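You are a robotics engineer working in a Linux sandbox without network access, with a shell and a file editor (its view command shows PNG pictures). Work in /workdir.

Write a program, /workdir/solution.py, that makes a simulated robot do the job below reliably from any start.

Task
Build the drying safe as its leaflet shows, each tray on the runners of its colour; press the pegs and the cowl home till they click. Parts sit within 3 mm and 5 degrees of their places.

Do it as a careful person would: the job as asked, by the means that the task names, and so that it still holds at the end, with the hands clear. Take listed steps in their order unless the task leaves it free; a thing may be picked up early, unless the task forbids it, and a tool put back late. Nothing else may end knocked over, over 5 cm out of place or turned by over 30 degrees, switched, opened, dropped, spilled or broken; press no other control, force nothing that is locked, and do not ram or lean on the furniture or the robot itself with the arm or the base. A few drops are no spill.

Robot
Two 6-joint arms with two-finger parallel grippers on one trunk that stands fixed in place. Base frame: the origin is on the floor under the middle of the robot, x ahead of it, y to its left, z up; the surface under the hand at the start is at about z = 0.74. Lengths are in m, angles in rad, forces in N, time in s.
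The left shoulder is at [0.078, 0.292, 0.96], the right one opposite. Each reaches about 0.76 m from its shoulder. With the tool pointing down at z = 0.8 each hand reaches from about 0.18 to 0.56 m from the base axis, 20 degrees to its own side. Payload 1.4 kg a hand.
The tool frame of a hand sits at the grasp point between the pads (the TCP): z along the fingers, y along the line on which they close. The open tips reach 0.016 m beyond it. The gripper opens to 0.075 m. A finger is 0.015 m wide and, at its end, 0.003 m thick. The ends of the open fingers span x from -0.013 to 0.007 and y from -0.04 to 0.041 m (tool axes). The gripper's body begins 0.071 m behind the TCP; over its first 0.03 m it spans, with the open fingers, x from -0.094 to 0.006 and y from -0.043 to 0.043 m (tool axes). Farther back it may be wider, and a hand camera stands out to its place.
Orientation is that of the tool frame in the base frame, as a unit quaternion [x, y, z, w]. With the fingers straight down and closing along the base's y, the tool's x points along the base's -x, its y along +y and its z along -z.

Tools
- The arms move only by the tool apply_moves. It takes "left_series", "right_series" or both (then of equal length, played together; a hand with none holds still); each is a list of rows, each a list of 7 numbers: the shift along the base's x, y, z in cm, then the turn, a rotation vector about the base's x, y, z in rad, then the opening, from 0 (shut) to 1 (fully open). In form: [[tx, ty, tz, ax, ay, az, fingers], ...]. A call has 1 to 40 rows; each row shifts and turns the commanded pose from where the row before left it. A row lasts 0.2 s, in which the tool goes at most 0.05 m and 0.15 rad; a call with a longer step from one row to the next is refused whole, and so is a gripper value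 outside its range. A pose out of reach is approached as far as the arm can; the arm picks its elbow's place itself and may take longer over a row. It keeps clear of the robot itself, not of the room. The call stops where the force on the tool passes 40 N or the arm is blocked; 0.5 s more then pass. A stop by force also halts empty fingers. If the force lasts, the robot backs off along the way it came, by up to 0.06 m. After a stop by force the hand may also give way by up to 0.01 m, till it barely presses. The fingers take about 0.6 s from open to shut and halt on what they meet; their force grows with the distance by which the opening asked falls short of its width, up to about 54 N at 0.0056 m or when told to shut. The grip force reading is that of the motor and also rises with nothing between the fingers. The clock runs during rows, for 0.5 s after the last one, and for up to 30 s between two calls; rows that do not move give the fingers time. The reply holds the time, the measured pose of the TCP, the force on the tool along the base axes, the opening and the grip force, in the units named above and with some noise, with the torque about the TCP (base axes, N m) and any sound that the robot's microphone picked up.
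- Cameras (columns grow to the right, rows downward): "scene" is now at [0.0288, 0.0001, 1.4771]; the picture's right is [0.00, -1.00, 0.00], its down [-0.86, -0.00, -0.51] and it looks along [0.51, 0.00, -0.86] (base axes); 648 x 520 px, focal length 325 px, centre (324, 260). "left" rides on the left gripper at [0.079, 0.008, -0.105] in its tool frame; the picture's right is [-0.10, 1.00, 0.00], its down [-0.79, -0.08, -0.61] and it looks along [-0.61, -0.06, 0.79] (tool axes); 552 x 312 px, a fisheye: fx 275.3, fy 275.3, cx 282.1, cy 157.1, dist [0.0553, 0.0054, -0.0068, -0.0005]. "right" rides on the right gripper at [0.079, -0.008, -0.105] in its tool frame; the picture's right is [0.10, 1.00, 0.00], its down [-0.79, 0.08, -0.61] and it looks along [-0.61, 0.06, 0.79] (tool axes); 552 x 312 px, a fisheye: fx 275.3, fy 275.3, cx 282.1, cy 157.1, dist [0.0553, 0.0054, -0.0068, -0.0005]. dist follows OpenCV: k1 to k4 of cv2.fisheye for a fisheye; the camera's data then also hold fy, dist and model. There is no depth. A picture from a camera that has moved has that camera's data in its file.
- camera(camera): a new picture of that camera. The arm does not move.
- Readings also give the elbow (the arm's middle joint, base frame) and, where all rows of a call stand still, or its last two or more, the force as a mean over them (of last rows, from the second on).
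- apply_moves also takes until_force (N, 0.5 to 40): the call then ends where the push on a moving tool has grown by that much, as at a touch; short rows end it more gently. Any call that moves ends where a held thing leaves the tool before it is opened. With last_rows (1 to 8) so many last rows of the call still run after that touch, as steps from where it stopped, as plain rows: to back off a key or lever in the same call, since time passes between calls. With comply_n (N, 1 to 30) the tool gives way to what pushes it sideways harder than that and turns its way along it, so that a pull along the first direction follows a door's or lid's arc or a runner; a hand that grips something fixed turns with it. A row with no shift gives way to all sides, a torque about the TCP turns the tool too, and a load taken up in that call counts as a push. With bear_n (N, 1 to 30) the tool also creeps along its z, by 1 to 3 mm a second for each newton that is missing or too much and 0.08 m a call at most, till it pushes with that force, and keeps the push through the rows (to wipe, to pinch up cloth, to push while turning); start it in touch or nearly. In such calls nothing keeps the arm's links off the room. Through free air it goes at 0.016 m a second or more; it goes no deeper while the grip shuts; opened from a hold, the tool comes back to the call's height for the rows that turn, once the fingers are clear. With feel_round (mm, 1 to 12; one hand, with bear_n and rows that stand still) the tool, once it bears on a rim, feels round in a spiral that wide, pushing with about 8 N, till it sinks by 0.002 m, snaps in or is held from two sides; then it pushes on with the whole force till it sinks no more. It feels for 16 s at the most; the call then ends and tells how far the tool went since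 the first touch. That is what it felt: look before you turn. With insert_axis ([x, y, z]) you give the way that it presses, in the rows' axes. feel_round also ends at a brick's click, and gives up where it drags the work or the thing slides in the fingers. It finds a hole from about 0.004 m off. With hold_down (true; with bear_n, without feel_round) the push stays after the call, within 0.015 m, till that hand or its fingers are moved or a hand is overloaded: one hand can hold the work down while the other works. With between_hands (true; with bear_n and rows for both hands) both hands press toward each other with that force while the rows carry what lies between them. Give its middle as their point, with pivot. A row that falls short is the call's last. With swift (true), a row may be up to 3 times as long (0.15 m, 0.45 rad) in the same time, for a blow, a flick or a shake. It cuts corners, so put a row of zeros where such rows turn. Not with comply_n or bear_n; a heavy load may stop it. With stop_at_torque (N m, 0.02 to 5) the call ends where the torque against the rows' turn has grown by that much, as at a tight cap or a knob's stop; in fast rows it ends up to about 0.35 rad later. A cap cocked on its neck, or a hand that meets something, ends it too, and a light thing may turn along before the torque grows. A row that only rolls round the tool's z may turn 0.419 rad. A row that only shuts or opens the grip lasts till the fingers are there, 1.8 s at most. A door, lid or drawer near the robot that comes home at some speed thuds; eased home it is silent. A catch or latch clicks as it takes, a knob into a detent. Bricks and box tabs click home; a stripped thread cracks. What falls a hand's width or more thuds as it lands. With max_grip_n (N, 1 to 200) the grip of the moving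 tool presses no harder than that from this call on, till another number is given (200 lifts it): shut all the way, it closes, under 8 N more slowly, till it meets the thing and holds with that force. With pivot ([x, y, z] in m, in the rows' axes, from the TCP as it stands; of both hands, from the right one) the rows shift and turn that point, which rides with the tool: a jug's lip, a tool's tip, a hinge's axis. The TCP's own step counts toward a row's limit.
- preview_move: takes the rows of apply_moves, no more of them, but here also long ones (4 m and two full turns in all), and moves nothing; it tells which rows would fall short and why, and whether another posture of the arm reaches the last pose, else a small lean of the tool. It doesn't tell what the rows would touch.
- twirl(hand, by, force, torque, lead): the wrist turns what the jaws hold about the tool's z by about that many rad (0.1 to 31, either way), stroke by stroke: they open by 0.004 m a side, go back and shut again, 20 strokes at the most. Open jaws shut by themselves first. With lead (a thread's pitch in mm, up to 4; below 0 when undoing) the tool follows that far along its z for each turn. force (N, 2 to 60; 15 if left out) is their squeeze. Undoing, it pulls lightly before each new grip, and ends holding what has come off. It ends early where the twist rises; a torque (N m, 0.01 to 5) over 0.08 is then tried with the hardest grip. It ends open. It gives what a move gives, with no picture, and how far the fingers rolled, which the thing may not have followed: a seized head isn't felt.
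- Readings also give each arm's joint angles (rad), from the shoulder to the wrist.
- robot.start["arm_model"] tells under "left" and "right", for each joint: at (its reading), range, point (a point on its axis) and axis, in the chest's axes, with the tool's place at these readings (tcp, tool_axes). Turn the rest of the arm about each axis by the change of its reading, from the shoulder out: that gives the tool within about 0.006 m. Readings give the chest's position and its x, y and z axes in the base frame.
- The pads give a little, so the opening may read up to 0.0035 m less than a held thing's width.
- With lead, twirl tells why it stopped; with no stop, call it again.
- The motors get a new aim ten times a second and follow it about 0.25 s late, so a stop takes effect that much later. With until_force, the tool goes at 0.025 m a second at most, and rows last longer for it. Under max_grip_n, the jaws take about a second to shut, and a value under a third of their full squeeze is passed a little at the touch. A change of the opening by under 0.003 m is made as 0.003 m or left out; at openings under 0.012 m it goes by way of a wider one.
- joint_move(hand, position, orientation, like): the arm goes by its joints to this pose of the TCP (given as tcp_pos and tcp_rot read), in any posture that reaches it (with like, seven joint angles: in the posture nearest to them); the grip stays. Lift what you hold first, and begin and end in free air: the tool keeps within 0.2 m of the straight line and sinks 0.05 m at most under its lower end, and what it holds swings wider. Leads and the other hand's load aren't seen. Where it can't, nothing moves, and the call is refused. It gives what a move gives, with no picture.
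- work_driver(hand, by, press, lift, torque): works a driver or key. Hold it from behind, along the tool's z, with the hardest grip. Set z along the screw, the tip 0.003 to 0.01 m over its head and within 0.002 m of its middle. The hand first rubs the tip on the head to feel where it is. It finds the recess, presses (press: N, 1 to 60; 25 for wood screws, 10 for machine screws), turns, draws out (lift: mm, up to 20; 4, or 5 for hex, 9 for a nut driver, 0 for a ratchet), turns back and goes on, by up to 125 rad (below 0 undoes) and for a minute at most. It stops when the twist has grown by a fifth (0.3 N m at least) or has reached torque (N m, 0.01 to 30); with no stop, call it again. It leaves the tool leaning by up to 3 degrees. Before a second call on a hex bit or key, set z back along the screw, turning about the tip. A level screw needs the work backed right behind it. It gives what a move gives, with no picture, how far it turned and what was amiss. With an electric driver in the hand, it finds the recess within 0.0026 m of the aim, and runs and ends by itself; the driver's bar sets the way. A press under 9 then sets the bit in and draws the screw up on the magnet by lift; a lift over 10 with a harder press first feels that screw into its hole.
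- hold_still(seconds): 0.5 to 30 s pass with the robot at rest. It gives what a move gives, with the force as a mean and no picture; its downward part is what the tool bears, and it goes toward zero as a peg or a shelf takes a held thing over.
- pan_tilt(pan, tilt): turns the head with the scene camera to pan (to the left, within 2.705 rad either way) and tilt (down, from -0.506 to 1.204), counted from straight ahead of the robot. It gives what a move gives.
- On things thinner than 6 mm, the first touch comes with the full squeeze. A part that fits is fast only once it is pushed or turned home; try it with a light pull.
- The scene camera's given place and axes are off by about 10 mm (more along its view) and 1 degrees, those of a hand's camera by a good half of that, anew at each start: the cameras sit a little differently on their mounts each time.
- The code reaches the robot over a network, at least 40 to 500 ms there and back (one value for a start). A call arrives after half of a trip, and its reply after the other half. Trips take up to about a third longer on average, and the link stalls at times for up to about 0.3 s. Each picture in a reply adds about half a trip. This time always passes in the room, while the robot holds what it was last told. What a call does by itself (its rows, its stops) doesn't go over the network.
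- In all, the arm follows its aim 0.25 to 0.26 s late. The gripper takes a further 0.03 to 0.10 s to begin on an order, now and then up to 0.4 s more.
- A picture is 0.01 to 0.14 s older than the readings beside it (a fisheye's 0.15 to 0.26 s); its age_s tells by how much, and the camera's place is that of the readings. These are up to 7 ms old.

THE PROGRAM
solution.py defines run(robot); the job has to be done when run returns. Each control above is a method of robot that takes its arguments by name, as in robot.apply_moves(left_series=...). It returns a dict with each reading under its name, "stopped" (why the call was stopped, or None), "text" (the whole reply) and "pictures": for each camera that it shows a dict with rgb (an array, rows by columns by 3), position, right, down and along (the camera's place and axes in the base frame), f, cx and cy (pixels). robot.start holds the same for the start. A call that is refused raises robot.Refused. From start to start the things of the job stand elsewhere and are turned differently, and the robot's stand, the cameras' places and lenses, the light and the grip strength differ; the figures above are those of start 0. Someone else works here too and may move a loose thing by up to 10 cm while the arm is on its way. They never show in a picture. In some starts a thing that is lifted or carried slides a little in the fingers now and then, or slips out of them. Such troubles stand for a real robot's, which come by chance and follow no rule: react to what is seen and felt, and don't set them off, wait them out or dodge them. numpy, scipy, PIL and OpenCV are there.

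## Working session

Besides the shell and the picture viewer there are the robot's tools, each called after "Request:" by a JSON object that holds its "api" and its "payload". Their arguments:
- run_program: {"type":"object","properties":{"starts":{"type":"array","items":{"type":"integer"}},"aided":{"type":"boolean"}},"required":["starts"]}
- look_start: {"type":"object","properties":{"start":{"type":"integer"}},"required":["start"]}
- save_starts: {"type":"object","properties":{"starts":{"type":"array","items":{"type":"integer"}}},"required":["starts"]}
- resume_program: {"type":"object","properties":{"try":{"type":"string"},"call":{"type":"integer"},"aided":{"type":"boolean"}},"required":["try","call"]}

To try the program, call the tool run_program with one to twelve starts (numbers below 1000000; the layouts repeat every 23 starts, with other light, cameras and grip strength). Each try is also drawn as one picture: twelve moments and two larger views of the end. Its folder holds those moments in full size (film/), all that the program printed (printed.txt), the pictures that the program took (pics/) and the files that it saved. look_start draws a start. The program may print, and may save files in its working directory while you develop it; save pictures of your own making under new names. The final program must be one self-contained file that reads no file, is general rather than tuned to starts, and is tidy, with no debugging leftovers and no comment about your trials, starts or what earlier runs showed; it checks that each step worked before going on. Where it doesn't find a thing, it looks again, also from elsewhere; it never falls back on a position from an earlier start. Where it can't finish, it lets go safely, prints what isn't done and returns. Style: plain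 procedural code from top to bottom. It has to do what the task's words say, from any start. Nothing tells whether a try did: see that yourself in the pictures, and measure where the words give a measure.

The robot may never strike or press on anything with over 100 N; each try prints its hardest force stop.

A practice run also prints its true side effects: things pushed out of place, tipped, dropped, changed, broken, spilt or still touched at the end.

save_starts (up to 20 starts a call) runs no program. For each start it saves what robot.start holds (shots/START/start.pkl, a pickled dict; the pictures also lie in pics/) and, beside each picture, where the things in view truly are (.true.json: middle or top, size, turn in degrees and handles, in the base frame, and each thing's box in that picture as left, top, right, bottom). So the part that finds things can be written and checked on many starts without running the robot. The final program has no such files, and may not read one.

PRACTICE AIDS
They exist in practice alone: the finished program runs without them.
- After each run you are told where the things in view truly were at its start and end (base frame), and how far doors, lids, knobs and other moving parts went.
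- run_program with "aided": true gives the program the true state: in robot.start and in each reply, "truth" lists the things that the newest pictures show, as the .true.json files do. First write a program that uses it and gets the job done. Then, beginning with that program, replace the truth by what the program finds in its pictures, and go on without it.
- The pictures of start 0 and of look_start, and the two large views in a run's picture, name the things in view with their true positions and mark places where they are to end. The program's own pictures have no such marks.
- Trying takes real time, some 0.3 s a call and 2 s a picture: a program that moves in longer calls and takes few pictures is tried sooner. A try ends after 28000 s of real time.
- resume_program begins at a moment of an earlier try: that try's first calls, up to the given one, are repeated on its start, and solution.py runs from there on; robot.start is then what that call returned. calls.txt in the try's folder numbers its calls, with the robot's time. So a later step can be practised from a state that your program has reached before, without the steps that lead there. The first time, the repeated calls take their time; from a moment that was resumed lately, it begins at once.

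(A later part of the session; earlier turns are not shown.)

```bash
cd /workdir; cat src/a_geometry.py src/c_edges.py src/d_parts.py
```

```text
import functools

import cv2
import numpy as np
from scipy.ndimage import gaussian_filter1d
from scipy.spatial.transform import Rotation

inv = np.linalg.inv
norm = np.linalg.norm
MM = 0.001
DEG = np.pi / 180


# ---------------------------------------------------------------- poses

def turn(vector):
    """Rotation matrix of a rotation vector."""
    return cv2.Rodrigues(np.asarray(vector, float))[0]


def turn_vector(matrix):
    return Rotation.from_matrix(matrix).as_rotvec()


def pose(position=(0, 0, 0), rotation=None):
    T = np.eye(4)
    T[:3, 3] = position
    if rotation is not None:
        T[:3, :3] = rotation
    return T


def flat(x, y, z, yaw=0.0):
    return pose((x, y, z), turn((0, 0, yaw)))


def yaw_of(T):
    return np.arctan2(T[1, 0] - T[0, 1], T[0, 0] + T[1, 1])


def nudge(T, step):
    """T shifted by step[:3] and turned by step[3:], both in its own axes."""
    return T @ pose(step[:3], turn(step[3:]))


def gap(A, B):
    """The step with which nudge takes A to B."""
    D = inv(A) @ B
    return np.r_[D[:3, 3], turn_vector(D[:3, :3])]


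def carry(T, points):
    return np.asarray(points) @ T[:3, :3].T + T[:3, 3]


def unit(v):
    return v / (norm(v, axis=-1, keepdims=True) + 1e-12)


def spread(shift, angle):
    """Covariance of a pose from standard deviations in mm and degrees."""
    return np.diag(np.r_[np.ones(3) * shift * MM, np.ones(3) * angle * DEG] ** 2)


def adjoint(T):
    """Maps a step in the axes of A @ T to the same motion as a step in the axes of A."""
    R, t = T[:3, :3], T[:3, 3]
    return np.block([[R, np.cross(t, R.T).T], [np.zeros((3, 3)), R]])


# ---------------------------------------------------------------- cameras

def project(lens, points):
    """Pixels of points that are given in the camera's axes."""
    x, y, z = points[..., 0], points[..., 1], points[..., 2]
    if lens["dist"] is None:
        scale = lens["f"] / np.maximum(z, 1e-3)
    else:
        r = np.hypot(x, y) + 1e-9
        t = np.minimum(np.arctan2(r, z), 1.45)
        k, t2 = lens["dist"], t * t
        scale = lens["f"] * t * (1 + t2 * (k[0] + t2 * (k[1] + t2 * (k[2] + t2 * k[3])))) / r
    return np.stack([x * scale + lens["cx"], y * scale + lens["cy"]], -1)


def sight_lines(lens, pixels):
    """Unit rays, in the camera's axes, through pixels."""
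    x = (pixels[..., 0] - lens["cx"]) / lens["f"]
    y = (pixels[..., 1] - lens["cy"]) / lens["f"]
    if lens["dist"] is None:
        return unit(np.stack([x, y, np.ones_like(x)], -1))
    r = np.hypot(x, y) + 1e-9
    t, k = r.copy(), lens["dist"]
    for _ in range(6):
        t2 = t * t
        t = r / (1 + t2 * (k[0] + t2 * (k[1] + t2 * (k[2] + t2 * k[3]))))
    return np.stack([x / r * np.sin(t), y / r * np.sin(t), np.cos(t)], -1)


def sample(image, pixels):
    """Bilinear values of an image at an (n, m, 2) array of pixels."""
    return cv2.remap(image, pixels.astype(np.float32), None, cv2.INTER_LINEAR, borderMode=cv2.BORDER_REPLICATE)


def within(image, pixels, margin=0):
    h, w = image.shape[:2]
    u, v = pixels[..., 0], pixels[..., 1]
    return (u >= margin) & (u <= w - 1 - margin) & (v >= margin) & (v <= h - 1 - margin)


def read_picture(picture):
    """A picture with its lens and the camera's pose as given."""
    axes = np.array([picture["right"], picture["down"], picture["along"]], float).T
    rgb = np.asarray(picture["rgb"], np.float32)
    return {"f": picture["f"], "cx": picture["cx"] - 0.5, "cy": picture["cy"] - 0.5, "dist": picture.get("dist"),
            "given": pose(picture["position"], Rotation.from_matrix(axes).as_matrix()),
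            "rgb": rgb, "soft": cv2.GaussianBlur(rgb, (0, 0), 0.6)}


# ---------------------------------------------------------------- fitting shapes to pictures

def shape(boxes=(), lathes=(), holes=(), step=2.0):
    """A part made of boxes (x0, x1, y0, y1, z0, z1, paint), upright lathed pieces (x, y, [(z, radius), ...], paint)
    and round holes (x, y, z, radius), all in mm, with points along its edges."""
    blocks = np.array([b[:6] for b in boxes], float).reshape(-1, 3, 2)
    low, high = blocks.min(2) * MM, blocks.max(2) * MM
    paints = np.array([b[6] for b in boxes], int)
    lathes = [(np.array([x, y]) * MM, np.array(profile, float) * MM, paint) for x, y, profile, paint in lathes]
    eye, points, along, out = np.eye(3), [], [], []
    corners = np.array([(1, 1), (-1, 1), (-1, -1), (1, -1)])
    for lo, hi in zip(low, high):
        for a in range(3):
            b, c = (a + 1) % 3, (a + 2) % 3
            n = max(1, int((hi[a] - lo[a]) / (step * MM)))
            around = corners[:, :1] * eye[b] + corners[:, 1:] * eye[c]
            for sign in around:
                p = (lo + hi) / 2 + sign * (hi - lo) / 2 + np.outer((np.arange(n) + 0.5) / n - 0.5, eye[a]) * (hi - lo)
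                probes = (p[:, None] + around * 0.1 * MM)[:, :, None]
                fill = (((probes > low) & (probes < high)).all(-1) * (paints + 1)).max(-1)
                smooth = ((fill == fill[:, [1, 0, 3, 2]]).all(1)) | ((fill == fill[:, [3, 2, 1, 0]]).all(1))
                keep = ~smooth & (fill == 0).any(1)
                points.append(p[keep])
                along.append(np.tile(eye[a], (keep.sum(), 1)))
                out.append(unit((fill[keep] == 0) @ around))
    circles = [(np.r_[c, z], r) for c, profile, _ in lathes for z, r in profile if r > MM]
    for centre, r in circles + [(np.array(h[:3]) * MM, h[3] * MM) for h in holes]:
        a = np.linspace(0, 2 * np.pi, max(12, int(2 * np.pi * r / (0.7 * step * MM))), endpoint=False)
        radial = np.c_[np.cos(a), np.sin(a), 0 * a]
        points.append(centre + r * radial)
        along.append(np.cross(eye[2], radial))
        out.append(radial + eye[2] * 0.7)
    return {"low": low, "high": high, "paints": paints, "lathes": lathes, "step": step * MM,
            "points": np.vstack(points), "along": np.vstack(along), "out": np.vstack(out)}


def blocked(part, points, eye):
    """Which points have the part between them and the eye; all in the part's axes."""
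    ray = eye - points
    hit = np.zeros(len(points), bool)
    if len(part["low"]):
        near, far = 0.0, 1.0
        for a in range(3):
            rate = (1 / np.where(np.abs(ray[:, a]) < 1e-9, 1e-9, ray[:, a]))[:, None]
            t0, t1 = (part["low"][:, a] - points[:, a, None]) * rate, (part["high"][:, a] - points[:, a, None]) * rate
            near, far = np.maximum(near, np.minimum(t0, t1)), np.minimum(far, np.maximum(t0, t1))
        hit |= (near < far).any(1)
    way = unit(ray)
    for centre, profile, _ in part["lathes"]:
        middle = np.r_[centre, (profile[0, 0] + profile[-1, 0]) / 2]
        size = np.hypot(profile[:, 1].max(), profile[-1, 0] - middle[2])
        t = ((middle - points) * way).sum(1)
        close = np.flatnonzero(norm(points + way * t[:, None] - middle, axis=1) < size)
        t = np.maximum(t[close, None] + np.linspace(-size, size, 50), 0)
        p = points[close, None] + way[close, None] * t[..., None]
        radius = np.interp(p[..., 2], profile[:, 0], profile[:, 1], left=0, right=0)
        hit[close] |= (norm(p[..., :2] - centre, axis=-1) < radius).any(1)
    return hit


def outlines(part, eye):
    """Points, directions and outward directions of the part's edges, with the flanks of its lathed pieces."""
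    points, along, out = [part["points"]], [part["along"]], [part["out"]]
    for centre, profile, _ in part["lathes"]:
        d = eye[:2] - centre
        for (z0, r0), (z1, r1) in zip(profile[:-1], profile[1:]):
            if z1 - z0 < 0.5 * MM:
                continue
            slope = (r1 - r0) / (z1 - z0)
            cosine = (r0 + slope * (eye[2] - z0)) / (norm(d) + 1e-9)
            if abs(cosine) > 0.98:
                continue
            n = max(1, int(np.hypot(z1 - z0, r1 - r0) / (0.6 * part["step"])))
            s = ((np.arange(n) + 0.5) / n)[:, None]
            for side in (-1, 1):
                a = np.arctan2(d[1], d[0]) + side * np.arccos(cosine)
                radial = np.array([np.cos(a), np.sin(a), 0])
                p0, p1 = np.r_[centre, z0] + r0 * radial, np.r_[centre, z1] + r1 * radial
                points.append(p0 + s * (p1 - p0))
                along.append(np.tile(unit(p1 - p0), (n, 1)))
                out.append(np.tile(unit(radial - [0, 0, slope]), (n, 1)))
    return np.vstack(points), np.vstack(along), np.vstack(out)


def seen_edges(view, part, T, others=()):
    """The edge points of a part at pose T (camera's axes) that show in a view, and their directions."""
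    eye = inv(T)[:3, 3]
    points, along, out = outlines(part, eye)
    pixels = project(view, carry(T, points))
    keep = within(view["rgb"], pixels, 3) & (carry(T, points)[:, 2] > 0.02)
    keep &= norm(np.cross(along, unit(eye - points)), axis=1) > 0.15
    if "hidden" in view:
        keep[keep] = ~view["hidden"][tuple(np.round(pixels[keep, ::-1]).astype(int).T)]
    lifted = points + 0.25 * MM * out
    keep[keep] = ~blocked(part, lifted[keep], eye)
    for other, place in others:
        keep[keep] = ~blocked(other, carry(inv(place) @ T, lifted[keep]), inv(place)[:3, 3])
    return points[keep], along[keep]


def edge_geometry(view, T, points, along):
    """Pixels and normals of edge points, and how far each moves along its normal for a step of the pose."""
    p = carry(T, points)
    pixels = project(view, p)
    rate = np.stack([(project(view, p + T[:3, a] * 1e-5) - pixels) * 1e5 for a in range(3)], -1)
    tangent = unit((rate * along[:, None]).sum(-1))
    normals = np.c_[-tangent[:, 1], tangent[:, 0]]
    shift = (rate * normals[..., None]).sum(1)
    return pixels, normals, np.c_[shift, np.cross(points, shift)]


def edge_peaks(view, pixels, normals, reach):
    """Offsets and firmness (0 where there is none) of the picture's edges along each normal, every half pixel."""
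    s = np.arange(-2 * reach - 1, 2 * reach + 2) / 2
    lines = pixels[:, None] + normals[:, None] * s[:, None]
    tangent = np.c_[normals[:, 1], -normals[:, 0]][:, None]
    tones = sum(sample(view["soft"], lines + k * tangent) for k in (-1.3, 0, 1.3)) / 3
    change = tones[:, 2:] - tones[:, :-2]
    grey = change.mean(-1, keepdims=True)
    e = np.sqrt(grey[..., 0] ** 2 + 3 * ((change - grey) ** 2).mean(-1))
    a, b, c = e[:, :-2], e[:, 1:-1], e[:, 2:]
    contrast = b / (tones[:, 2:-2].mean(-1) + 30)
    peak = (b > a) & (b >= c) & (contrast > 0.018) & within(view["rgb"], lines[:, 2:-2], 2)
    offsets = s[2:-2] + peak * 0.25 * (c - a) / np.maximum(2 * b - a - c, 1e-9)
    return offsets, peak * contrast ** 2 / (contrast ** 2 + 0.055 ** 2)


def best_steps(view, T, points, along, cov, rng, count):
    """The likeliest steps from T, found by annealed random search over how well the edges agree."""
    pixels, normals, jac = edge_geometry(view, T, points, along)
    root = np.linalg.cholesky(cov + 1e-14 * np.eye(6))
    moves = jac @ root
    sigma = max(np.sqrt((moves ** 2).sum(1).mean()), 0.5)
    reach = int(np.clip(3.5 * sigma, 5, 45))
    _, firm = edge_peaks(view, pixels, normals, reach)
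    first = np.arange(len(points))[:, None] * firm.shape[1]
    values, vectors = np.linalg.eigh(moves.T @ moves / len(points))
    z = np.c_[np.zeros(6), rng.normal(size=(6, 1500))]
    blur = np.clip(sigma / 3, 1.0, 4.0)
    while True:
        table = gaussian_filter1d(firm, 2 * blur, axis=1, mode="constant") * 5 * blur
        table = np.tanh(table)
        table = (table - gaussian_filter1d(table, 8 * blur, axis=1)).ravel()
        stride = vectors / np.sqrt(values / blur ** 2 + 3)
        for _ in range(3):
            index = np.clip(np.rint(2 * (moves @ z + reach) - 1), 0, firm.shape[1] - 1).astype(int)
            score = table[first + index].sum(0) / np.sqrt(len(points)) - 0.06 * (z ** 2).sum(0)
            z = z[:, np.argsort(-score)]
            kept = []
            left = np.ones(z.shape[1], bool)
            while left.any() and len(kept) < 12:
                kept.append(z[:, np.argmax(left)])
                left &= (values[:, None] * (vectors.T @ (z - kept[-1][:, None])) ** 2).sum(0) > (1.5 * blur) ** 2
            kept = np.array(kept).T
            z = np.c_[kept, np.repeat(kept, 50, 1) + 0.6 * stride @ rng.normal(size=(6, 50 * kept.shape[1]))]
        if blur <= 1.0:
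            return (root @ kept[:, :count]).T
        blur = max(1.0, blur / 1.7)


def settle(view, T, points, along, prior, cov):
    """Draws the pose to the nearest edges. Returns it with its information matrix and the matches' firmness."""
    weight = inv(cov + 1e-14 * np.eye(6))
    rows = np.arange(len(points))
    for width in (2.0, 1.5, 1.2, 0.9, 0.7, 0.7):
        pixels, normals, jac = edge_geometry(view, T, points, along)
        offsets, firm = edge_peaks(view, pixels, normals, 5)
        like = firm * np.exp(-0.5 * (offsets / width) ** 2)
        best = like.argmax(1)
        w, r = like[rows, best], offsets[rows, best]
        info = (jac.T * w) @ jac
        T = nudge(T, np.linalg.solve(info + weight, (jac.T * w) @ r + weight @ gap(T, prior)))
    return T, info, w, r


def fit(view, part, prior, cov, others=()):
    """The pose of a part in the camera's axes, near a prior with this covariance; None if too little of it shows."""
    rng = np.random.default_rng(0)
    points, along = seen_edges(view, part, prior, others)
    if len(points) < 15:
        return None
    some = rng.permutation(len(points))[:450]
    best = None
    for step in best_steps(view, prior, points[some], along[some], cov, rng, 4):
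        T, _, w, _ = settle(view, nudge(prior, step), points[some], along[some], prior, cov)
        off = gap(prior, T)
        score = w.sum() / np.sqrt(len(w)) - 0.06 * off @ np.linalg.solve(cov + 1e-14 * np.eye(6), off)
        if best is None or score > best[0]:
            best = score, T
    points, along = seen_edges(view, part, best[1], others)
    if len(points) < 15:
        return None
    T, info, w, r = settle(view, best[1], points, along, prior, cov)
    return {"pose": T, "info": info, "quality": w.mean(), "count": len(w)}


def bounds(part):
    """Low and high corners of boxes that enclose a part."""
    low = [np.r_[centre - profile[:, 1].max(), profile[0, 0]] for centre, profile, _ in part["lathes"]]
    high = [np.r_[centre + profile[:, 1].max(), profile[-1, 0]] for centre, profile, _ in part["lathes"]]
    return np.array([*part["low"], *low]), np.array([*part["high"], *high])


def joined(part, other, shift):
    """A part together with another one that stands shifted in its axes."""
    both = {key: np.vstack([part[key], other[key] + shift]) for key in ("low", "high", "points")}
    both.update({key: np.vstack([part[key], other[key]]) for key in ("along", "out")})
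    lathes = [(centre + shift[:2], profile + [shift[2], 0], paint) for centre, profile, paint in other["lathes"]]
    return {**part, **both, "lathes": part["lathes"] + lathes}


# ---------------------------------------------------------------- the kit and the hand, in mm

BENCH = 0.74
RUNNERS = {"root tray": 23.7, "leaf tray": 53.8, "flower tray": 83.8}
BASE_TOP, POST_TOP, GROOVE, CORNER = 13.2, 113.9, 66.1, 67.5
SCREEN_HEIGHT, ROOF_TOP, COLLAR_TOP, PEG_SHAFT = 99.0, 7.8, 23.8, 20.0
STAND_SLOTS, STAND_FLOOR = (54, 18, -18, -54), 10.0
SIDES = (1, -1)


def frame_shape():
    boxes, dowels, holes = [(-82.8, 82.8, -82.8, 82.8, 0, BASE_TOP, 0)], [], []
    for sx in SIDES:
        for sy in SIDES:
            for x0, x1, y0, y1 in ((60.1, 75, 60.1, 75), (55.1, 62.6, 55.1, 62.6), (55.1, 60.1, 69.6, 75),
                                   (69.6, 75, 55.1, 60.1)):
                boxes.append((sx * x0, sx * x1, sy * y0, sy * y1, BASE_TOP, POST_TOP, 0))
            if sx == sy:
                holes.append((sx * CORNER, sy * CORNER, POST_TOP, 4.1))
            else:
                dowels.append((sx * CORNER, sy * CORNER, [(POST_TOP, 3.8), (POST_TOP + 9.2, 3.8), (POST_TOP + 11.7, 2.3)], 0))
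    for paint, z in enumerate(RUNNERS.values(), 1):
        for s in SIDES:
            boxes += [(-59.8, 59.8, s * 45.1, s * 55.1, z - 4.7, z, paint),
                      (-55.1, 55.1, s * 55.1, s * 60.1, z - 4.7, z + 7, paint),
                      (59.8, 61.8, s * 45.1, s * 55.1, z - 4.7, z + 7, paint)]
    return shape(boxes, dowels, holes)


def tray_shape():
    boxes = [(-58, 58, -54, 54, 0, 0.3, 2), (-39.7, 39.7, -5.8, 5.8, 0.3, 23, 1)]
    for s in SIDES:
        boxes += [(-58, 58, s * 49.1, s * 54, 0, 12.8, 1), (s * 53.1, s * 58, -54, 54, 0, 12.8, 1)]
    return shape(boxes)


def screen_shape():
    boxes = [(-59, 59, -3, 3, 0, 11.8, 1), (-59, 59, -3, 3, SCREEN_HEIGHT - 11.8, SCREEN_HEIGHT, 1)]
    return shape(boxes + [(s * 48.1, s * 59, -3, 3, 0, SCREEN_HEIGHT, 1) for s in SIDES])


def stand_shape():
    ends = [75] + [y + s * 3.6 for y in STAND_SLOTS for s in SIDES] + [-75]
    combs = [(s * 27.3, s * 42.7, y0, y1, STAND_FLOOR, 36, 1) for s in SIDES for y0, y1 in zip(ends[::2], ends[1::2])]
    return shape([(-45, 45, -75, 75, 0, STAND_FLOOR, 1)] + combs)


def roof_shape():
    spigot = (0, 0, [(ROOF_TOP, 18), (COLLAR_TOP, 18), (COLLAR_TOP + 0.01, 13.9), (34, 13.9)], 2)
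    holes = [(a * CORNER, b * CORNER, ROOF_TOP, 4.2) for a in SIDES for b in SIDES] + [(0, 0, 34, 10.8)]
    return shape([(-80, 80, -80, 80, 0, ROOF_TOP, 1)], [spigot], holes)


SHAPES = {
    "frame": frame_shape(), "tray": tray_shape(), "screen": screen_shape(), "stand": stand_shape(), "roof": roof_shape(),
    "block": shape([(-20, 20, -42.5, 42.5, 0, 22, 1)]),
    "peg": shape(lathes=[(0, 0, [(0, 2.5), (3, 4), (PEG_SHAFT - 0.01, 4), (PEG_SHAFT, 8), (30.4, 8), (36, 5.5)], 1)], step=1.5),
    "cowl": shape(lathes=[(0, 0, [(0, 18.4), (17.4, 18.4), (20.49, 18.4), (20.5, 21), (21, 21), (30, 0.1)], 1)]),
}

MOUNTS = {"left": pose(np.array([79.13, 7.88, -105.41]) * MM, turn(np.array([-28.42, -31.37, 91.78]) * DEG)),
          "right": pose(np.array([79.2, -7.73, -104.04]) * MM, turn(np.array([-30.56, -27.7, 81.1]) * DEG))}
HANDS = {"left": 1, "right": -1}
FULL_OPENING = 0.075
FINGER_TIP = [(6.5, 7.3, -11.1), (6, 5.6, 0), (6.2, 2.6, 16), (6.2, 0, 16), (-5.4, 0, 16.1), (-22.1, 0, -5)]
FINGERS = ([(-40, 24.7, -65.8), (4, 24.7, -66.1), (5.9, 23.6, -49.5), *FINGER_TIP, (-35.2, 0, -29)],
           [(-40, 25.4, -60.6), (5.9, 25.4, -60.5), (6.5, 25, -52.9), *FINGER_TIP, (-45.1, 0, -40)])
RACK = [(4, -11, -61.3), (4, -33, -61.3)]


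def on_finger(points, side, opening):
    """Tool-frame places, in m, of points given in mm from the pad of the finger on this side."""
    return (np.array(points, float) * MM + [0, opening / 2, 0]) * [1, side, 1]


def finger_shape(hand, opening):
    """The outlines of a hand's fingers as its own camera sees them."""
    side = HANDS[hand]
    lines = [on_finger(FINGERS[0], side, opening), on_finger(RACK, side, opening), on_finger(FINGERS[1], -side, opening)]
    points, along = [], []
    for line in lines:
        for a, b in zip(line[:-1], line[1:]):
            n = max(2, int(norm(b - a) / MM))
            points.append(a + (np.arange(n)[:, None] + 0.5) / n * (b - a))
            along.append(np.tile(unit(b - a), (n, 1)))
    points = np.vstack(points)
    return {"low": [], "lathes": [], "points": points, "along": np.vstack(along), "out": 0 * points}


def finger_mask(view, hand, mount, opening):
    """The pixels of a hand camera that its own gripper covers."""
    side = HANDS[hand]
    back = [(6.3, 0, 16), (6.3, 2.6, 16), (6.3, 7.3, -11), (6.3, 24, -50), (6.3, 25, -66), (6.3, 0, -66)]
    faces = [on_finger([(4, 25, -61), (4, -37, -61), (4, -37, -85), (4, 25, -85)], side, opening),
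             on_finger([(4, 42, -70), (4, -42, -70), (4, -42, -95), (4, 42, -95)], 1, 0)]
    for s, finger in zip((side, -side), FINGERS):
        faces += [on_finger(finger + [(-55, 0, -55)], s, opening), on_finger(back, s, opening)]
    mask = np.zeros(view["rgb"].shape[:2], np.uint8)
    for face in faces:
        rim = np.vstack([np.linspace(a, b, 6) for a, b in zip(face, np.roll(face, 1, 0))])
        cv2.fillPoly(mask, [np.round(project(view, carry(inv(mount), rim))).astype(np.int32)], 1)
    return cv2.dilate(mask, np.ones((5, 5), np.uint8)) > 0


@functools.lru_cache(maxsize=None)
def hand_shape(hand, opening_mm):
    """Boxes round the fingers, the gripper's body, the wrist and the camera on its rod."""
    half, y = opening_mm / 2, 8 * HANDS[hand]
    boxes = [(-94, 6, -43, 43, -101, -62, 0), (-80, -8, -36, 36, -205, -101, 0),
             (66, 104, y - 14, y + 14, -132, -96, 0), (-8, 66, y - 8, y + 8, -145, -112, 0)]
    for s in SIDES:
        for far, thick, z0, z1 in ((-12, 4.2, 8, 16), (-18, 5.6, 0, 8), (-26, 7.3, -11, 0), (-35, 13, -24, -11),
                                   (-44, 19, -37, -24), (-55, 25, -62, -37)):
            boxes.append((far, 6.3, s * half, s * (half + thick), z0, z1, 0))
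    return shape(boxes, step=7.0)
```

```bash
cd /workdir; cat src/e_belief.py src/f_arm.py
```

```text
# ---------------------------------------------------------------- what is believed about arms, cameras and things
#
# One Kalman filter holds every uncertain pose. A link is a pose with its derivative by the filter's state.

def believe(world, name, value, cov):
    """Enters a pose or a vector afresh, independent of all else."""
    if name not in world["slots"]:
        world["slots"][name] = slice(len(world["cov"]), len(world["cov"]) + len(cov))
        world["cov"] = np.pad(world["cov"], (0, len(cov)))
    slot = world["slots"][name]
    world["cov"][slot] = world["cov"][:, slot] = 0
    world["cov"][slot, slot] = cov
    world["values"][name] = value


def loosen(world, name, cov):
    slot = world["slots"][name]
    world["cov"][slot, slot] += cov


def fixed(world, T):
    return T, np.zeros((6, len(world["cov"])))


def linked(world, name):
    T, jac = fixed(world, world["values"][name])
    jac[:, world["slots"][name]] = np.eye(6)
    return T, jac


def chain(*links):
    T, jac = links[0]
    for B, more in links[1:]:
        T, jac = T @ B, adjoint(inv(B)) @ jac + more
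    return T, jac


def backward(link):
    return inv(link[0]), -adjoint(link[0]) @ link[1]


def doubt(world, link):
    return link[1] @ world["cov"] @ link[1].T


def rebase(world, name, link):
    """Makes an entry stand for a link, with all its correlations."""
    slot, rows, own = world["slots"][name], link[1] @ world["cov"], doubt(world, link)
    world["cov"][slot], world["cov"][:, slot] = rows, rows.T
    world["cov"][slot, slot] = own
    world["values"][name] = link[0]


def surprise(world, link, step, noise):
    return step @ np.linalg.solve(doubt(world, link) + noise, step)


def learn(world, link, step, noise):
    """Takes in the measurement that a link lies this step from where it is believed."""
    rows = link[1] @ world["cov"]
    gain = np.linalg.solve(doubt(world, link) + noise, rows).T
    cov = world["cov"] - gain @ rows
    world["cov"] = (cov + cov.T) / 2
    change = gain @ step
    for name, slot in world["slots"].items():
        value = world["values"][name]
        world["values"][name] = nudge(value, change[slot]) if value.ndim == 2 else value + change[slot]


def link_of(world, name):
    """The link from the base frame to a hand's tool or to a thing."""
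    if name in HANDS:
        return tool_link(world, name)
    parent = world["things"][name]["parent"]
    return linked(world, name) if parent is None else chain(link_of(world, parent), linked(world, name))


def pose_of(world, name):
    return link_of(world, name)[0]


def relative(world, name, other):
    """The link from another thing or hand to this one."""
    return chain(backward(link_of(world, other)), link_of(world, name))


def put(world, name, parent, T, cov):
    """Notes that a thing is at T in its parent's axes; the parent None is the base frame."""
    world["things"][name] = {"kind": name.split()[-1], "parent": parent}
    believe(world, name, T, cov)


def children(world, parent):
    return [name for name, thing in world["things"].items() if thing["parent"] == parent]


# ---------------------------------------------------------------- the arms' geometry

JOINTS = [0, 1, 3, 4, 5, 6]
LINK_WEIGHTS = np.array([0, 14, 10, 5, 4, 7])
WANDER = spread(0.8, 0.2)
HALF_PLAY = np.array([2.5, 6, 6, 5, 2.5, 3]) * 1e-3


def set_up_arm(world, start, hand):
    model = start["arm_model"][hand]
    chest = pose(start["chest position"], Rotation.from_matrix(np.array(start["chest axes"]).T).as_matrix())
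    low, high = np.array(model["range"])[JOINTS].T
    arm = {"at": np.array(model["at"])[JOINTS], "low": low, "high": high,
           "points": carry(chest, np.array(model["point"])[JOINTS]),
           "axes": unit(np.array(model["axis"])[JOINTS]) @ chest[:3, :3].T,
           "tool": chest @ pose(model["tcp"], Rotation.from_matrix(np.array(model["tool_axes"]).T).as_matrix()),
           "grip": 1.0, "lag": np.r_[np.zeros(6), HALF_PLAY], "lag doubt": np.diag(np.r_[HALF_PLAY, 0.4 * HALF_PLAY] ** 2)}
    world["arms"][hand] = arm
    read_arm(arm, start, hand)
    arm["aim"] = arm["q"]
    believe(world, hand + " shoulder", pose(arm["points"][0]), spread(4, 0.5))
    believe(world, hand + " joints", np.zeros(12), np.diag(np.r_[[0.035] * 6, 0, 0.005, 0.005, 0.02, 0.02, 0.05] ** 2))
    believe(world, hand + " tool", pose(), spread(3, 0.4))
    believe(world, hand + " wander", pose(), WANDER)
    believe(world, hand + " mount", MOUNTS[hand], spread([4, 4, 7], 0.35))


def forward(arm, q):
    """The tool's pose at these joint angles, its step per joint angle, and the weight that each joint bears."""
    T, points, axes = np.eye(4), np.zeros((7, 3)), np.zeros((6, 3))
    for j, (point, axis, angle) in enumerate(zip(arm["points"], arm["axes"], q - arm["at"])):
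        points[j], axes[j], R = T[:3, :3] @ point + T[:3, 3], T[:3, :3] @ axis, turn(axis * angle)
        T = T @ pose(point - R @ point, R)
    T = T @ arm["tool"]
    points[6] = carry(T, (-0.03, 0, -0.09))
    jac = np.vstack([(np.cross(axes, T[:3, 3] - points[:6]) @ T[:3, :3]).T, (axes @ T[:3, :3]).T])
    moments = np.cumsum((LINK_WEIGHTS[:, None] * (points[:6] + points[1:]) / 2)[::-1], 0)[::-1]
    lever = moments - np.cumsum(LINK_WEIGHTS[::-1])[::-1, None] * points[:6]
    return T, jac, axes[:, 1] * lever[:, 0] - axes[:, 0] * lever[:, 1]


def read_arm(arm, reply, hand):
    """Takes over a reply's readings; the tool's place sharpens the rounded joint angles."""
    q = np.array(reply[hand + "_joint angles"])[JOINTS]
    T, jac, _ = forward(arm, q)
    off = gap(T, pose(reply[hand + "_tcp_pos"], Rotation.from_quat(reply[hand + "_tcp_rot"]).as_matrix()))
    weighted = jac.T @ inv(spread(0.1, 0.06))
    arm["q"] = q + np.linalg.solve(weighted @ jac + np.eye(6) / 5e-4 ** 2, weighted @ off)
    arm["opening"], arm["force"] = reply[hand + "_opening"], np.array(reply[hand + "_ft_force"])


def true_joints(world, hand, q):
    """Joint angles as they truly are when they read q, and the weights that bend them."""
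    errors, load = world["values"][hand + " joints"], forward(world["arms"][hand], q)[2]
    return q + errors[:6] + errors[6:] * load, load


def tool_link(world, hand, q=None):
    arm = world["arms"][hand]
    angles, load = true_joints(world, hand, arm["q"] if q is None else q)
    T, steps, _ = forward(arm, angles)
    T, jac = fixed(world, pose(-arm["points"][0]) @ T)
    jac[:, world["slots"][hand + " joints"]] = np.c_[steps, steps * load]
    return chain(linked(world, hand + " shoulder"), (T, jac), linked(world, hand + " tool"), linked(world, hand + " wander"))


def joints_for(world, hand, target, q=None, margin=0.03):
    """The joint readings near q at which the tool truly is at the target; None if that is out of reach."""
    arm, values = world["arms"][hand], world["values"]
    target = pose(arm["points"][0]) @ inv(values[hand + " shoulder"]) @ target @ inv(values[hand + " tool"] @ values[hand + " wander"])
    low, high = arm["low"] + margin + [0, 0, 0.1, 0, 0, 0], arm["high"] - margin
    scale = np.r_[1, 1, 1, 0.2, 0.2, 0.2]
    q, last = np.array([0, 0.6, 1.2, 0.5, 1.57, 0]) if q is None else q, np.inf
    for attempt in range(40):
        T, jac, _ = forward(arm, true_joints(world, hand, q)[0])
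        off, jac = gap(T, target) * scale, jac * scale[:, None]
        if norm(off) < 2e-5:
            return q
        if attempt > 8 and norm(off) > 0.97 * last:
            break
        step, last = np.linalg.solve(jac.T @ jac + 1e-5 * np.eye(6), jac.T @ off), norm(off)
        q = np.clip(q + step * min(1, 0.35 / np.abs(step).max()), low, high)
    return None


def tool_pose(position, yaw, pitch):
    """A tool pose with the fingers leaning by pitch from straight down toward the direction yaw, in degrees."""
    return pose(position, turn((0, 0, yaw * DEG)) @ turn((0, np.pi - pitch * DEG, 0)))


def shifted(T, shift):
    return pose(shift) @ T


def raised(T, height):
    return shifted(T, (0, 0, height))


def straight_path(world, hand, q, target):
    """Joint angles along the straight line from where q puts the tool to the target; None if it leaves the reach."""
    start = tool_link(world, hand, q)[0]
    step, path = gap(start, target), [q]
    n = int(max(norm(step[:3]) / 0.012, norm(step[3:]) / 0.1)) + 1
    for k in range(1, n + 1):
        path.append(joints_for(world, hand, nudge(start, step * k / n), path[-1], margin=0.01))
        if path[-1] is None:
            return None


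def clearance(world, hand, T, opening, ignore=()):
    """How far the hand and its load, with the tool at T, are from the bench, the things and the other hand."""
    points = [hand_shape(hand, round(opening / MM))["points"]]
    points += [carry(world["values"][name], shape_of(world, name)["points"][::5]) for name in children(world, hand)]
    points = carry(T, np.vstack(points))
    nearest = min(0.05, points[:, 2].min() - BENCH)
    for part, place in surroundings(world, [hand, *children(world, hand), *ignore]):
        local = carry(inv(place), points)
        low, high = bounds(part)
        local = local[((local > low.min(0) - nearest) & (local < high.max(0) + nearest)).all(1)][:, None]
        if len(local):
            outside = np.maximum(low - local, local - high)
            nearest = min(nearest, (norm(np.maximum(outside, 0), axis=-1) + np.minimum(outside.max(-1), 0)).min())
    return nearest


def shape_of(world, name):
    if name in HANDS:
        return hand_shape(name, round(world["arms"][name]["opening"] / MM))
    return SHAPES[world["things"][name]["kind"]]


def surroundings(world, ignore):
    """Shapes and poses of the hands and all known things but those to ignore."""
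    return [(shape_of(world, name), pose_of(world, name)) for name in [*HANDS, *world["things"]] if name not in ignore]


# ---------------------------------------------------------------- moving

def take_reply(world, reply):
    for hand, arm in world["arms"].items():
        before = arm["q"]
        read_arm(arm, reply, hand)
        moved = norm(arm["q"] - before)
        if moved > 0.002:
            kept = 0.97 * np.exp(-1.5 * moved)
            T, jac = linked(world, hand + " wander")
            rebase(world, hand + " wander", (nudge(pose(), kept * gap(pose(), T)), kept * jac))
            loosen(world, hand + " wander", (1 - kept ** 2) * WANDER)
            arm["lag doubt"][:6, :6] += np.diag((HALF_PLAY * min(1, 0.1 + 1.5 * moved)) ** 2)
    world["clicks"] += "click" in reply["text"].lower()


def send(world, hand, aims, **options):
    """Commands one row for each set of joint angles. Tells whether all of them were played."""
    arm = world["arms"][hand]
    for first in range(0, len(aims), 40):
        chunk = aims[first:first + 40]
        poses = [forward(arm, q)[0] for q in [arm["aim"], *chunk]]
        rows = [[*(100 * (B[:3, 3] - A[:3, 3])), *turn_vector(B[:3, :3] @ A[:3, :3].T), arm["grip"]]
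                for A, B in zip(poses[:-1], poses[1:])]
        reply = world["robot"].apply_moves(**{hand + "_series": np.round(rows, 6).tolist()}, **options)
        take_reply(world, reply)
        if reply["stopped"] or "out of reach" in reply["text"]:
            arm["aim"] = arm["q"]
            return False
        arm["aim"] = chunk[-1]
    return True


def paced(arm, path, stride):
    """Joint angles row by row along a path, easing in and out, with the tool going at most stride a row."""
    poses = [forward(arm, q)[0] for q in path]
    steps = np.array([gap(A, B) for A, B in zip(poses[:-1], poses[1:])])
    rows = np.maximum(norm(steps[:, :3], axis=1) / stride, norm(steps[:, 3:], axis=1) / min(0.12, 6 * stride))
    rows = np.r_[0, np.cumsum(np.maximum(rows, np.abs(np.diff(path, axis=0)).max(1) / 0.2) + 1e-9)]
    n = int(np.ceil(1.25 * rows[-1])) + 1
    t = np.linspace(0, 1, n + 1)
    share = 0.6 * t + 0.4 * t * t * (3 - 2 * t)
    return np.array([np.interp(share * rows[-1], rows, joint) for joint in np.transpose(path)]).T


def follow(world, hand, paths, stride, free=True, **options):
    """Moves along paths of joint angles. Each joint is led by the lag that its weight and friction are known to cause;
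    a move through free air improves that knowledge."""
    arm = world["arms"][hand]
    aims, before = [], arm["q"]
    for path in paths:
        way, rows = np.zeros(6), paced(arm, path, stride)
        for last, q in zip(rows[:-1], rows[1:]):
            way = np.clip(way + (q - last) / 7e-4, -1, 1)
            aims.append(np.clip(q + arm["lag"][:6] + way * arm["lag"][6:], arm["low"] + 0.002, arm["high"] - 0.002))
    lead_in = paced(arm, [arm["aim"], aims[0]], 0.035)[1:-1] if norm(aims[0] - arm["aim"]) > 0.06 else []
    done = send(world, hand, [*lead_in, *aims, aims[-1], aims[-1]], **options)
    slid = (np.abs(way) == 1) & (np.abs(arm["q"] - before) > 1e-3)
    if done and free and slid.any() and norm(gap(forward(arm, arm["q"])[0], forward(arm, rows[-1])[0])[:3]) < 0.02:
        spreading = inv(forward(arm, arm["q"])[1])[slid]
        noise = spreading @ spread(0.4, 0.12) @ spreading.T + 1e-6 * np.eye(slid.sum())
        seen = np.c_[np.eye(6), np.diag(way)][slid]
        gain = arm["lag doubt"] @ seen.T @ inv(seen @ arm["lag doubt"] @ seen.T + noise)
        arm["lag"] = arm["lag"] + gain @ ((arm["aim"] - arm["q"])[slid] - seen @ arm["lag"])
        arm["lag doubt"] = arm["lag doubt"] - gain @ seen @ arm["lag doubt"]
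    return done


def line(world, hand, targets, stride=0.015, **options):
    """Moves the tool in straight lines through the targets. Tells whether it was within reach and nothing stopped it."""
    paths, q = [], world["arms"][hand]["q"]
    for target in targets:
        paths.append(straight_path(world, hand, q, target))
        if paths[-1] is None:
            return False
        q = paths[-1][-1]
    return follow(world, hand, paths, stride, **options)


def arrive(world, hand, target, tolerance, stride=0.015):
    """Goes straight to a target and corrects till the tool is within the tolerance of it."""
    for _ in range(4):
        if not line(world, hand, [target], stride):
            return False
        if norm(gap(pose_of(world, hand), target)[:3]) < tolerance:
            return True
    return norm(gap(pose_of(world, hand), target)[:3]) < 2 * tolerance


def travel(world, hand, target):
    """Takes the hand up, across and down to a target, no higher than it needs to keep clear of things."""
    arm, start = world["arms"][hand], pose_of(world, hand)
    goal, best = joints_for(world, hand, target), None
    if goal is None:
        return False
    for height in np.r_[0, np.arange(min(start[2, 3], target[2, 3]) + 0.025, 1.07, 0.025)]:
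        up = straight_path(world, hand, arm["q"], raised(start, max(0, height - start[2, 3])))
        down = straight_path(world, hand, goal, raised(target, max(0, height - target[2, 3])))
        if up is None or down is None:
            continue
        across = np.linspace(up[-1], down[-1], int(np.abs(down[-1] - up[-1]).max() / 0.06) + 2)
        room = np.inf
        for q in across:
            room = min(room, clearance(world, hand, tool_link(world, hand, q)[0], arm["opening"]))
            if best is not None and room <= best[0]:
                break
        if best is None or room > best[0]:
            best = room, [path for path in (up, across, down[::-1]) if norm(path[-1] - path[0]) > 1e-3] or [across]
        if room > 0.018:
            break
    return best is not None and best[0] > 0 and follow(world, hand, best[1], 0.03 if children(world, hand) else 0.042)


def set_grip(world, hand, opening):
    """Opens or shuts the fingers to a width in m."""
    arm = world["arms"][hand]
    if abs(arm["grip"] - opening / FULL_OPENING) > 1e-3:
        arm["grip"] = opening / FULL_OPENING
        send(world, hand, [arm["aim"]] * 3)


def park(world, hand):
    """Takes a hand to its own side, out of the scene camera's view of the bench."""
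    return travel(world, hand, tool_pose((0.31, 0.37 * HANDS[hand], 1.0), 0, 20))
```

```bash
cd /workdir; cat src/g_seeing.py
```

```text
# ---------------------------------------------------------------- finding and measuring things

SEARCH_AREA = (0.27, 0.76, -0.47, 0.47)
LYING = spread([6, 6, 0], [0, 0, 4])
SPOTTED = spread([10, 10, 0.2], [0.1, 0.1, 5])

# Logarithms of red / green, blue / green and brightness relative to the bench, with their spreads.
COLOURS = {"bench": ((0, 0, -0.1), (0.06, 0.05, 0.6)), "root": ((0.29, -0.19, -0.29), (0.08, 0.08, 0.25)),
           "leaf": ((-0.04, -0.35, -0.05), (0.07, 0.1, 0.3)), "flower": ((0.32, -0.68, 0.1), (0.07, 0.18, 0.35)),
           "red": ((0.71, -0.16, -0.1), (0.14, 0.07, 0.35)), "white": ((0.17, -0.14, 0.7), (0.06, 0.06, 0.25)),
           "pine": ((0.33, -0.38, 0), (0.05, 0.07, 0.3)), "walnut": ((0.26, -0.2, -0.1), (0.07, 0.07, 0.3)),
           "steel": ((0.16, -0.1, 0.15), (0.05, 0.04, 0.35))}


def lattice(xs, ys):
    return np.array([(x, y) for x in xs for y in ys], float)


def border(x, y):
    return np.vstack([lattice(np.linspace(-x, x, 6), (-y, y)), lattice((-x, x), np.linspace(-y, y, 6)[1:-1])])


def pattern(world, name):
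    """How a thing looks from above: groups of points (mm) with their height, colour and weight; and its symmetry."""
    if name.endswith("tray"):
        colour = name.split()[0]
        return [(border(55.5, 51.5), 12, colour, 0.45), (lattice(range(-35, 36, 14), [0]), 22, colour, 0.25),
                (border(72, 68), 6, "bench", 0.3)], 180
    if name == "frame":
        return [(lattice(range(-60, 21, 20), (-25, 0, 25)), 13, "pine", 0.4), (border(100, 100), 0, "bench", 0.3),
                (lattice(range(-45, 46, 15), (-51, 51)), 84, "flower", 0.3)], 180
    if name == "roof":
        return [(np.vstack([border(72, 72), border(45, 45)]), 8, "red", 0.7), (border(90, 90), 4, "red", -0.4),
                (border(90, 90), 4, "bench", 0.3)], 90
    if name == "stand":
        slots = np.array([world["values"][screen][1, 3] / MM for screen in children(world, name)] or STAND_SLOTS)
        top = STAND_FLOOR + SCREEN_HEIGHT - 2
        return [(lattice(range(-54, 55, 18), slots), top, "white", 0.8), (border(80, 100), 0, "bench", 0.3),
                (lattice(range(-54, 55, 27), np.r_[slots - 12, slots + 12]), top, "white", -0.5),
                (lattice((-70, 70), slots), top, "white", -0.2)], 180 if np.allclose(slots, -slots[::-1], atol=5) else 360
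    if name == "block":
        return [(lattice((-13, 0, 13), range(-36, 37, 12)), 20, "walnut", 0.55), (border(37, 60), 10, "bench", 0.45)], 180
    around = np.c_[np.cos(np.arange(12) * 30 * DEG), np.sin(np.arange(12) * 30 * DEG)]
    return [(np.vstack([6 * around[::2], 15 * around]), 22, "steel", 0.55), (36 * around, 15, "bench", 0.45)], 0


def snap(world, camera):
    view = read_picture(world["robot"].camera(camera=camera)["pictures"][camera])
    view["camera"] = camera
    if camera in HANDS:
        view["hidden"] = finger_mask(view, camera, world["values"][camera + " mount"], world["arms"][camera]["opening"])
    return view


def camera_link(world, view):
    if view["camera"] in HANDS:
        return chain(tool_link(world, view["camera"]), linked(world, view["camera"] + " mount"))
    return chain(fixed(world, view["given"]), linked(world, "scene"))


def tones_at(view, camera, xs, ys, z):
    """Log colours that a picture shows on a level grid, and where it shows the grid at all."""
    points = carry(inv(camera), np.stack([*np.meshgrid(xs, ys, indexing="ij"), np.full((len(xs), len(ys)), z)], -1))
    pixels = project(view, points)
    shown = within(view["rgb"], pixels) & (points[..., 2] > 0.02)
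    if "hidden" in view:
        shown &= sample(view["hidden"].astype(np.float32), pixels) < 0.5
    r, g, b = np.moveaxis(np.log(sample(view["soft"], pixels) + 6), -1, 0)
    return np.stack([r - g, b - g, (r + g + b) / 3], -1), shown


def spot(world, view, name, area=SEARCH_AREA):
    """The likeliest places of a thing on the bench by its colours, best first, each with a score up to 1."""
    cell, rim = 3 * MM, 50
    xs, ys = (np.arange(low - rim * cell, high + rim * cell, cell) for low, high in (area[:2], area[2:]))
    camera = camera_link(world, view)[0]
    tones, shown = tones_at(view, camera, xs, ys, BENCH)
    if shown.sum() < 300:
        return []
    blue = (tones[..., 1] - tones[..., 0])[shown]
    bench = np.median(tones[shown][blue >= 0.6 * max(np.percentile(blue, 92), 0)], 0)
    groups, symmetry = pattern(world, name)
    maps = []
    for _, z, colour, weight in groups:
        tones, shown = tones_at(view, camera, xs, ys, BENCH + z * MM)
        mean, width = COLOURS[colour]
        likeness = np.exp(-0.35 * (((tones - bench - mean) / width) ** 2).sum(-1))
        maps.append(weight * np.where(shown, likeness, 0.15).astype(np.float32))
    yaws = np.arange(-symmetry / 2, symmetry / 2, 5) * DEG if symmetry else np.zeros(1)
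    nx, ny = len(xs) - 2 * rim, len(ys) - 2 * rim
    scores = np.zeros((len(yaws), nx, ny), np.float32)
    for score, yaw in zip(scores, yaws):
        for (points, *_), likeness in zip(groups, maps):
            for i, j in np.rint(points @ turn((0, 0, yaw))[:2, :2].T * MM / cell).astype(int) + rim:
                score += likeness[i:i + nx, j:j + ny] / len(points)
    best, places = scores.max(0), []
    grid = np.stack(np.meshgrid(xs[rim:rim + nx], ys[rim:rim + ny], indexing="ij"), -1)
    for other in children(world, None):
        if other != name:
            size = np.abs(bounds(shape_of(world, other))[1][:, :2]).max()
            best[norm(grid - pose_of(world, other)[:2, 3], axis=-1) < size + 0.01] -= 1 if other == "frame" else 0.2
    while len(places) < 3 and best.max() > 0.35:
        i, j = np.unravel_index(best.argmax(), best.shape)
        places.append((float(best[i, j]), flat(*grid[i, j], BENCH, yaws[scores[:, i, j].argmax()])))
        best[norm(grid - grid[i, j], axis=-1) < 0.03] = 0
    return places


def measure(world, view, link, part, slack, others):
    """Fits a part near a link to a picture. Returns the step to it, that step's covariance and the fit's quality."""
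    cov = 3 * doubt(world, link) + slack + spread(0.4, 0.2)
    found = fit(view, part, link[0], cov, others)
    if found is None:
        return np.zeros(6), np.eye(6), 0.0
    step, noise = gap(link[0], found["pose"]), inv(found["info"] + 4 * np.eye(6))
    step += noise @ np.linalg.solve(cov, step)
    return step, noise * (0.3 + found["count"] / 400) + spread(0.08, 0.03), found["quality"]


def slack_of(world, name):
    """How a thing may have shifted unseen: on the bench, in its holder, or between the fingers."""
    parent = world["things"][name]["parent"]
    if name == "frame":
        return np.zeros((6, 6))
    if parent in HANDS:
        to_part = adjoint(inv(world["values"][name]))
        return to_part @ spread([2.5, 0.1, 2.5], [0.1, 3, 0.1]) @ to_part.T
    return LYING if parent is None else spread(1, 0.5)


def see(world, view, name, least=0.42):
    """Measures a thing in a picture, if it shows near where it is believed to be."""
    part, riders = shape_of(world, name), children(world, name) if name in ("stand", "block") else []
    for rider in riders:
        part = joined(part, shape_of(world, rider), world["values"][rider][:3, 3])
    to_camera = backward(camera_link(world, view))
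    link = chain(to_camera, link_of(world, name))
    others = [(other, to_camera[0] @ place) for other, place in surroundings(world, [name, view["camera"], *riders])]
    others = [(other, T) for other, T in others if norm(np.cross(T[:3, 3], unit(link[0][:3, 3]))) < 0.25]
    step, noise, quality = measure(world, view, link, part, slack_of(world, name), others)
    if quality < least:
        return False
    if surprise(world, link, step, noise) > 25:
        loosen(world, name, 4 * slack_of(world, name))
    if surprise(world, link, step, noise) > 25 and view["camera"] in HANDS:
        loosen(world, view["camera"] + " wander", 3 * WANDER)
    learn(world, link, step, noise)
    return True


def calibrate_mount(world, hand):
    """Learns from the outline of the open fingers how the hand's camera sits."""
    view = snap(world, hand)
    del view["hidden"]
    link = backward(linked(world, hand + " mount"))
    step, noise, quality = measure(world, view, link, finger_shape(hand, world["arms"][hand]["opening"]), 0, ())
    if quality > 0.45:
        learn(world, link, step, noise + spread(0.1, 0.1))
    return quality > 0.45


def watch(world, hand, point, yaw, distance=0.22, slope=35):
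    """Brings a hand's camera to look at a point in the direction yaw and down by slope (degrees), or nearly so."""
    options = [(abs(dy) / 15 + abs(ds) / 10 + abs(dd) / 0.03, yaw + dy, slope + ds, distance + dd)
               for dy in (0, 15, -15, 30, -30, 50, -50) for ds in (0, -10, 10, -20) for dd in (0, 0.03, 0.07)]
    for _, way, down, far in sorted(options):
        T = tool_pose((0, 0, 0), way, 66 - down)
        sight = np.r_[np.cos(down * DEG) * np.array([np.cos(way * DEG), np.sin(way * DEG)]), -np.sin(down * DEG)]
        T = shifted(T, point - far * sight - carry(T, MOUNTS[hand][:3, 3]))
        if down > 5 and joints_for(world, hand, T, margin=0.1) is not None and \
                clearance(world, hand, T, world["arms"][hand]["opening"]) > 0.025 and travel(world, hand, T):
            return True
    return False


def bearing(world, hand, point):
    """The direction from a hand's shoulder to a point, in degrees."""
    way = point - world["arms"][hand]["points"][0]
    return np.arctan2(way[1], way[0]) / DEG


def hand_for(world, name):
    """The hand on whose side of the frame a thing is."""
    return "left" if pose_of(world, name)[1, 3] > pose_of(world, "frame")[1, 3] else "right"


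def see_again(world, view, name):
    """Measures a thing on the bench, also if it has been moved within the picture."""
    if see(world, view, name):
        return True
    x, y = pose_of(world, name)[:2, 3]
    before = world["values"][name]
    for _, T in spot(world, view, name, (x - 0.15, x + 0.15, y - 0.15, y + 0.15)):
        put(world, name, None, facing(T, yaw_of(before), pattern(world, name)[1]), SPOTTED)
        if see(world, view, name, least=0.5):
            return True
    put(world, name, None, before, SPOTTED)
    return False


def facing(T, yaw, symmetry):
    """Of the poses that look like T, the one whose yaw is nearest to this one; symmetry is in degrees, 0 if round."""
    off = (yaw - yaw_of(T) + np.pi) % (2 * np.pi) - np.pi
    return T @ flat(0, 0, 0, np.round(off / (symmetry * DEG)) * symmetry * DEG if symmetry else off)


def inspect(world, name):
    """Looks at a thing on the bench from close by. Tells whether it is there."""
    hand = hand_for(world, name)
    for aside in (0, -25 * HANDS[hand]):
        point = carry(pose_of(world, name), (0, 0, 0.05 if name == "stand" else 0.01))
        if watch(world, hand, point, bearing(world, hand, point) + aside, 0.25 if name == "stand" else 0.21):
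            if see_again(world, snap(world, hand), name):
                return True
    return False


def overviews(world):
    """Pictures of the bench: from the head with the hands out of the way, then from the hands."""
    for hand in HANDS:
        park(world, hand)
    yield snap(world, "scene")
    for x in (0.55, 0.38):
        for y in (0.3, 0.1, -0.15, -0.33):
            hand, point = "left" if y > 0 else "right", np.array([x, y, BENCH])
            if watch(world, hand, point, bearing(world, hand, point), 0.33, 45):
                yield snap(world, hand)
                park(world, hand)


def find(world, name):
    """Makes sure where a thing on the bench is: looks where it was last, then searches the whole bench."""
    if name in world["things"] and inspect(world, name):
        return True
    tried = []
    for view in overviews(world):
        for score, T in spot(world, view, name):
            if score > 0.5 and all(norm(T[:2, 3] - place) > 0.02 for place in tried):
                tried.append(T[:2, 3])
                enter(world, name, T)
                if inspect(world, name):
                    return True
    return False


def enter(world, name, T):
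    """Notes a thing that has been spotted on the bench, and what it carries when it is first seen."""
    first = name not in world["things"]
    put(world, name, None, T if first else facing(T, yaw_of(pose_of(world, name)), pattern(world, name)[1]), SPOTTED)
    if first and name == "stand":
        for number, y in enumerate(STAND_SLOTS, 1):
            put(world, f"{number}. screen", name, flat(0, y * MM, STAND_FLOOR * MM), spread([1.5, 0.4, 0.3], [0.6, 0.2, 0.4]))
    if first and name == "block":
        for number, y in enumerate((-24, 24), 1):
            put(world, f"{number}. peg", name, flat(0, y * MM, 2 * MM), spread(0.4, 0.7))
```

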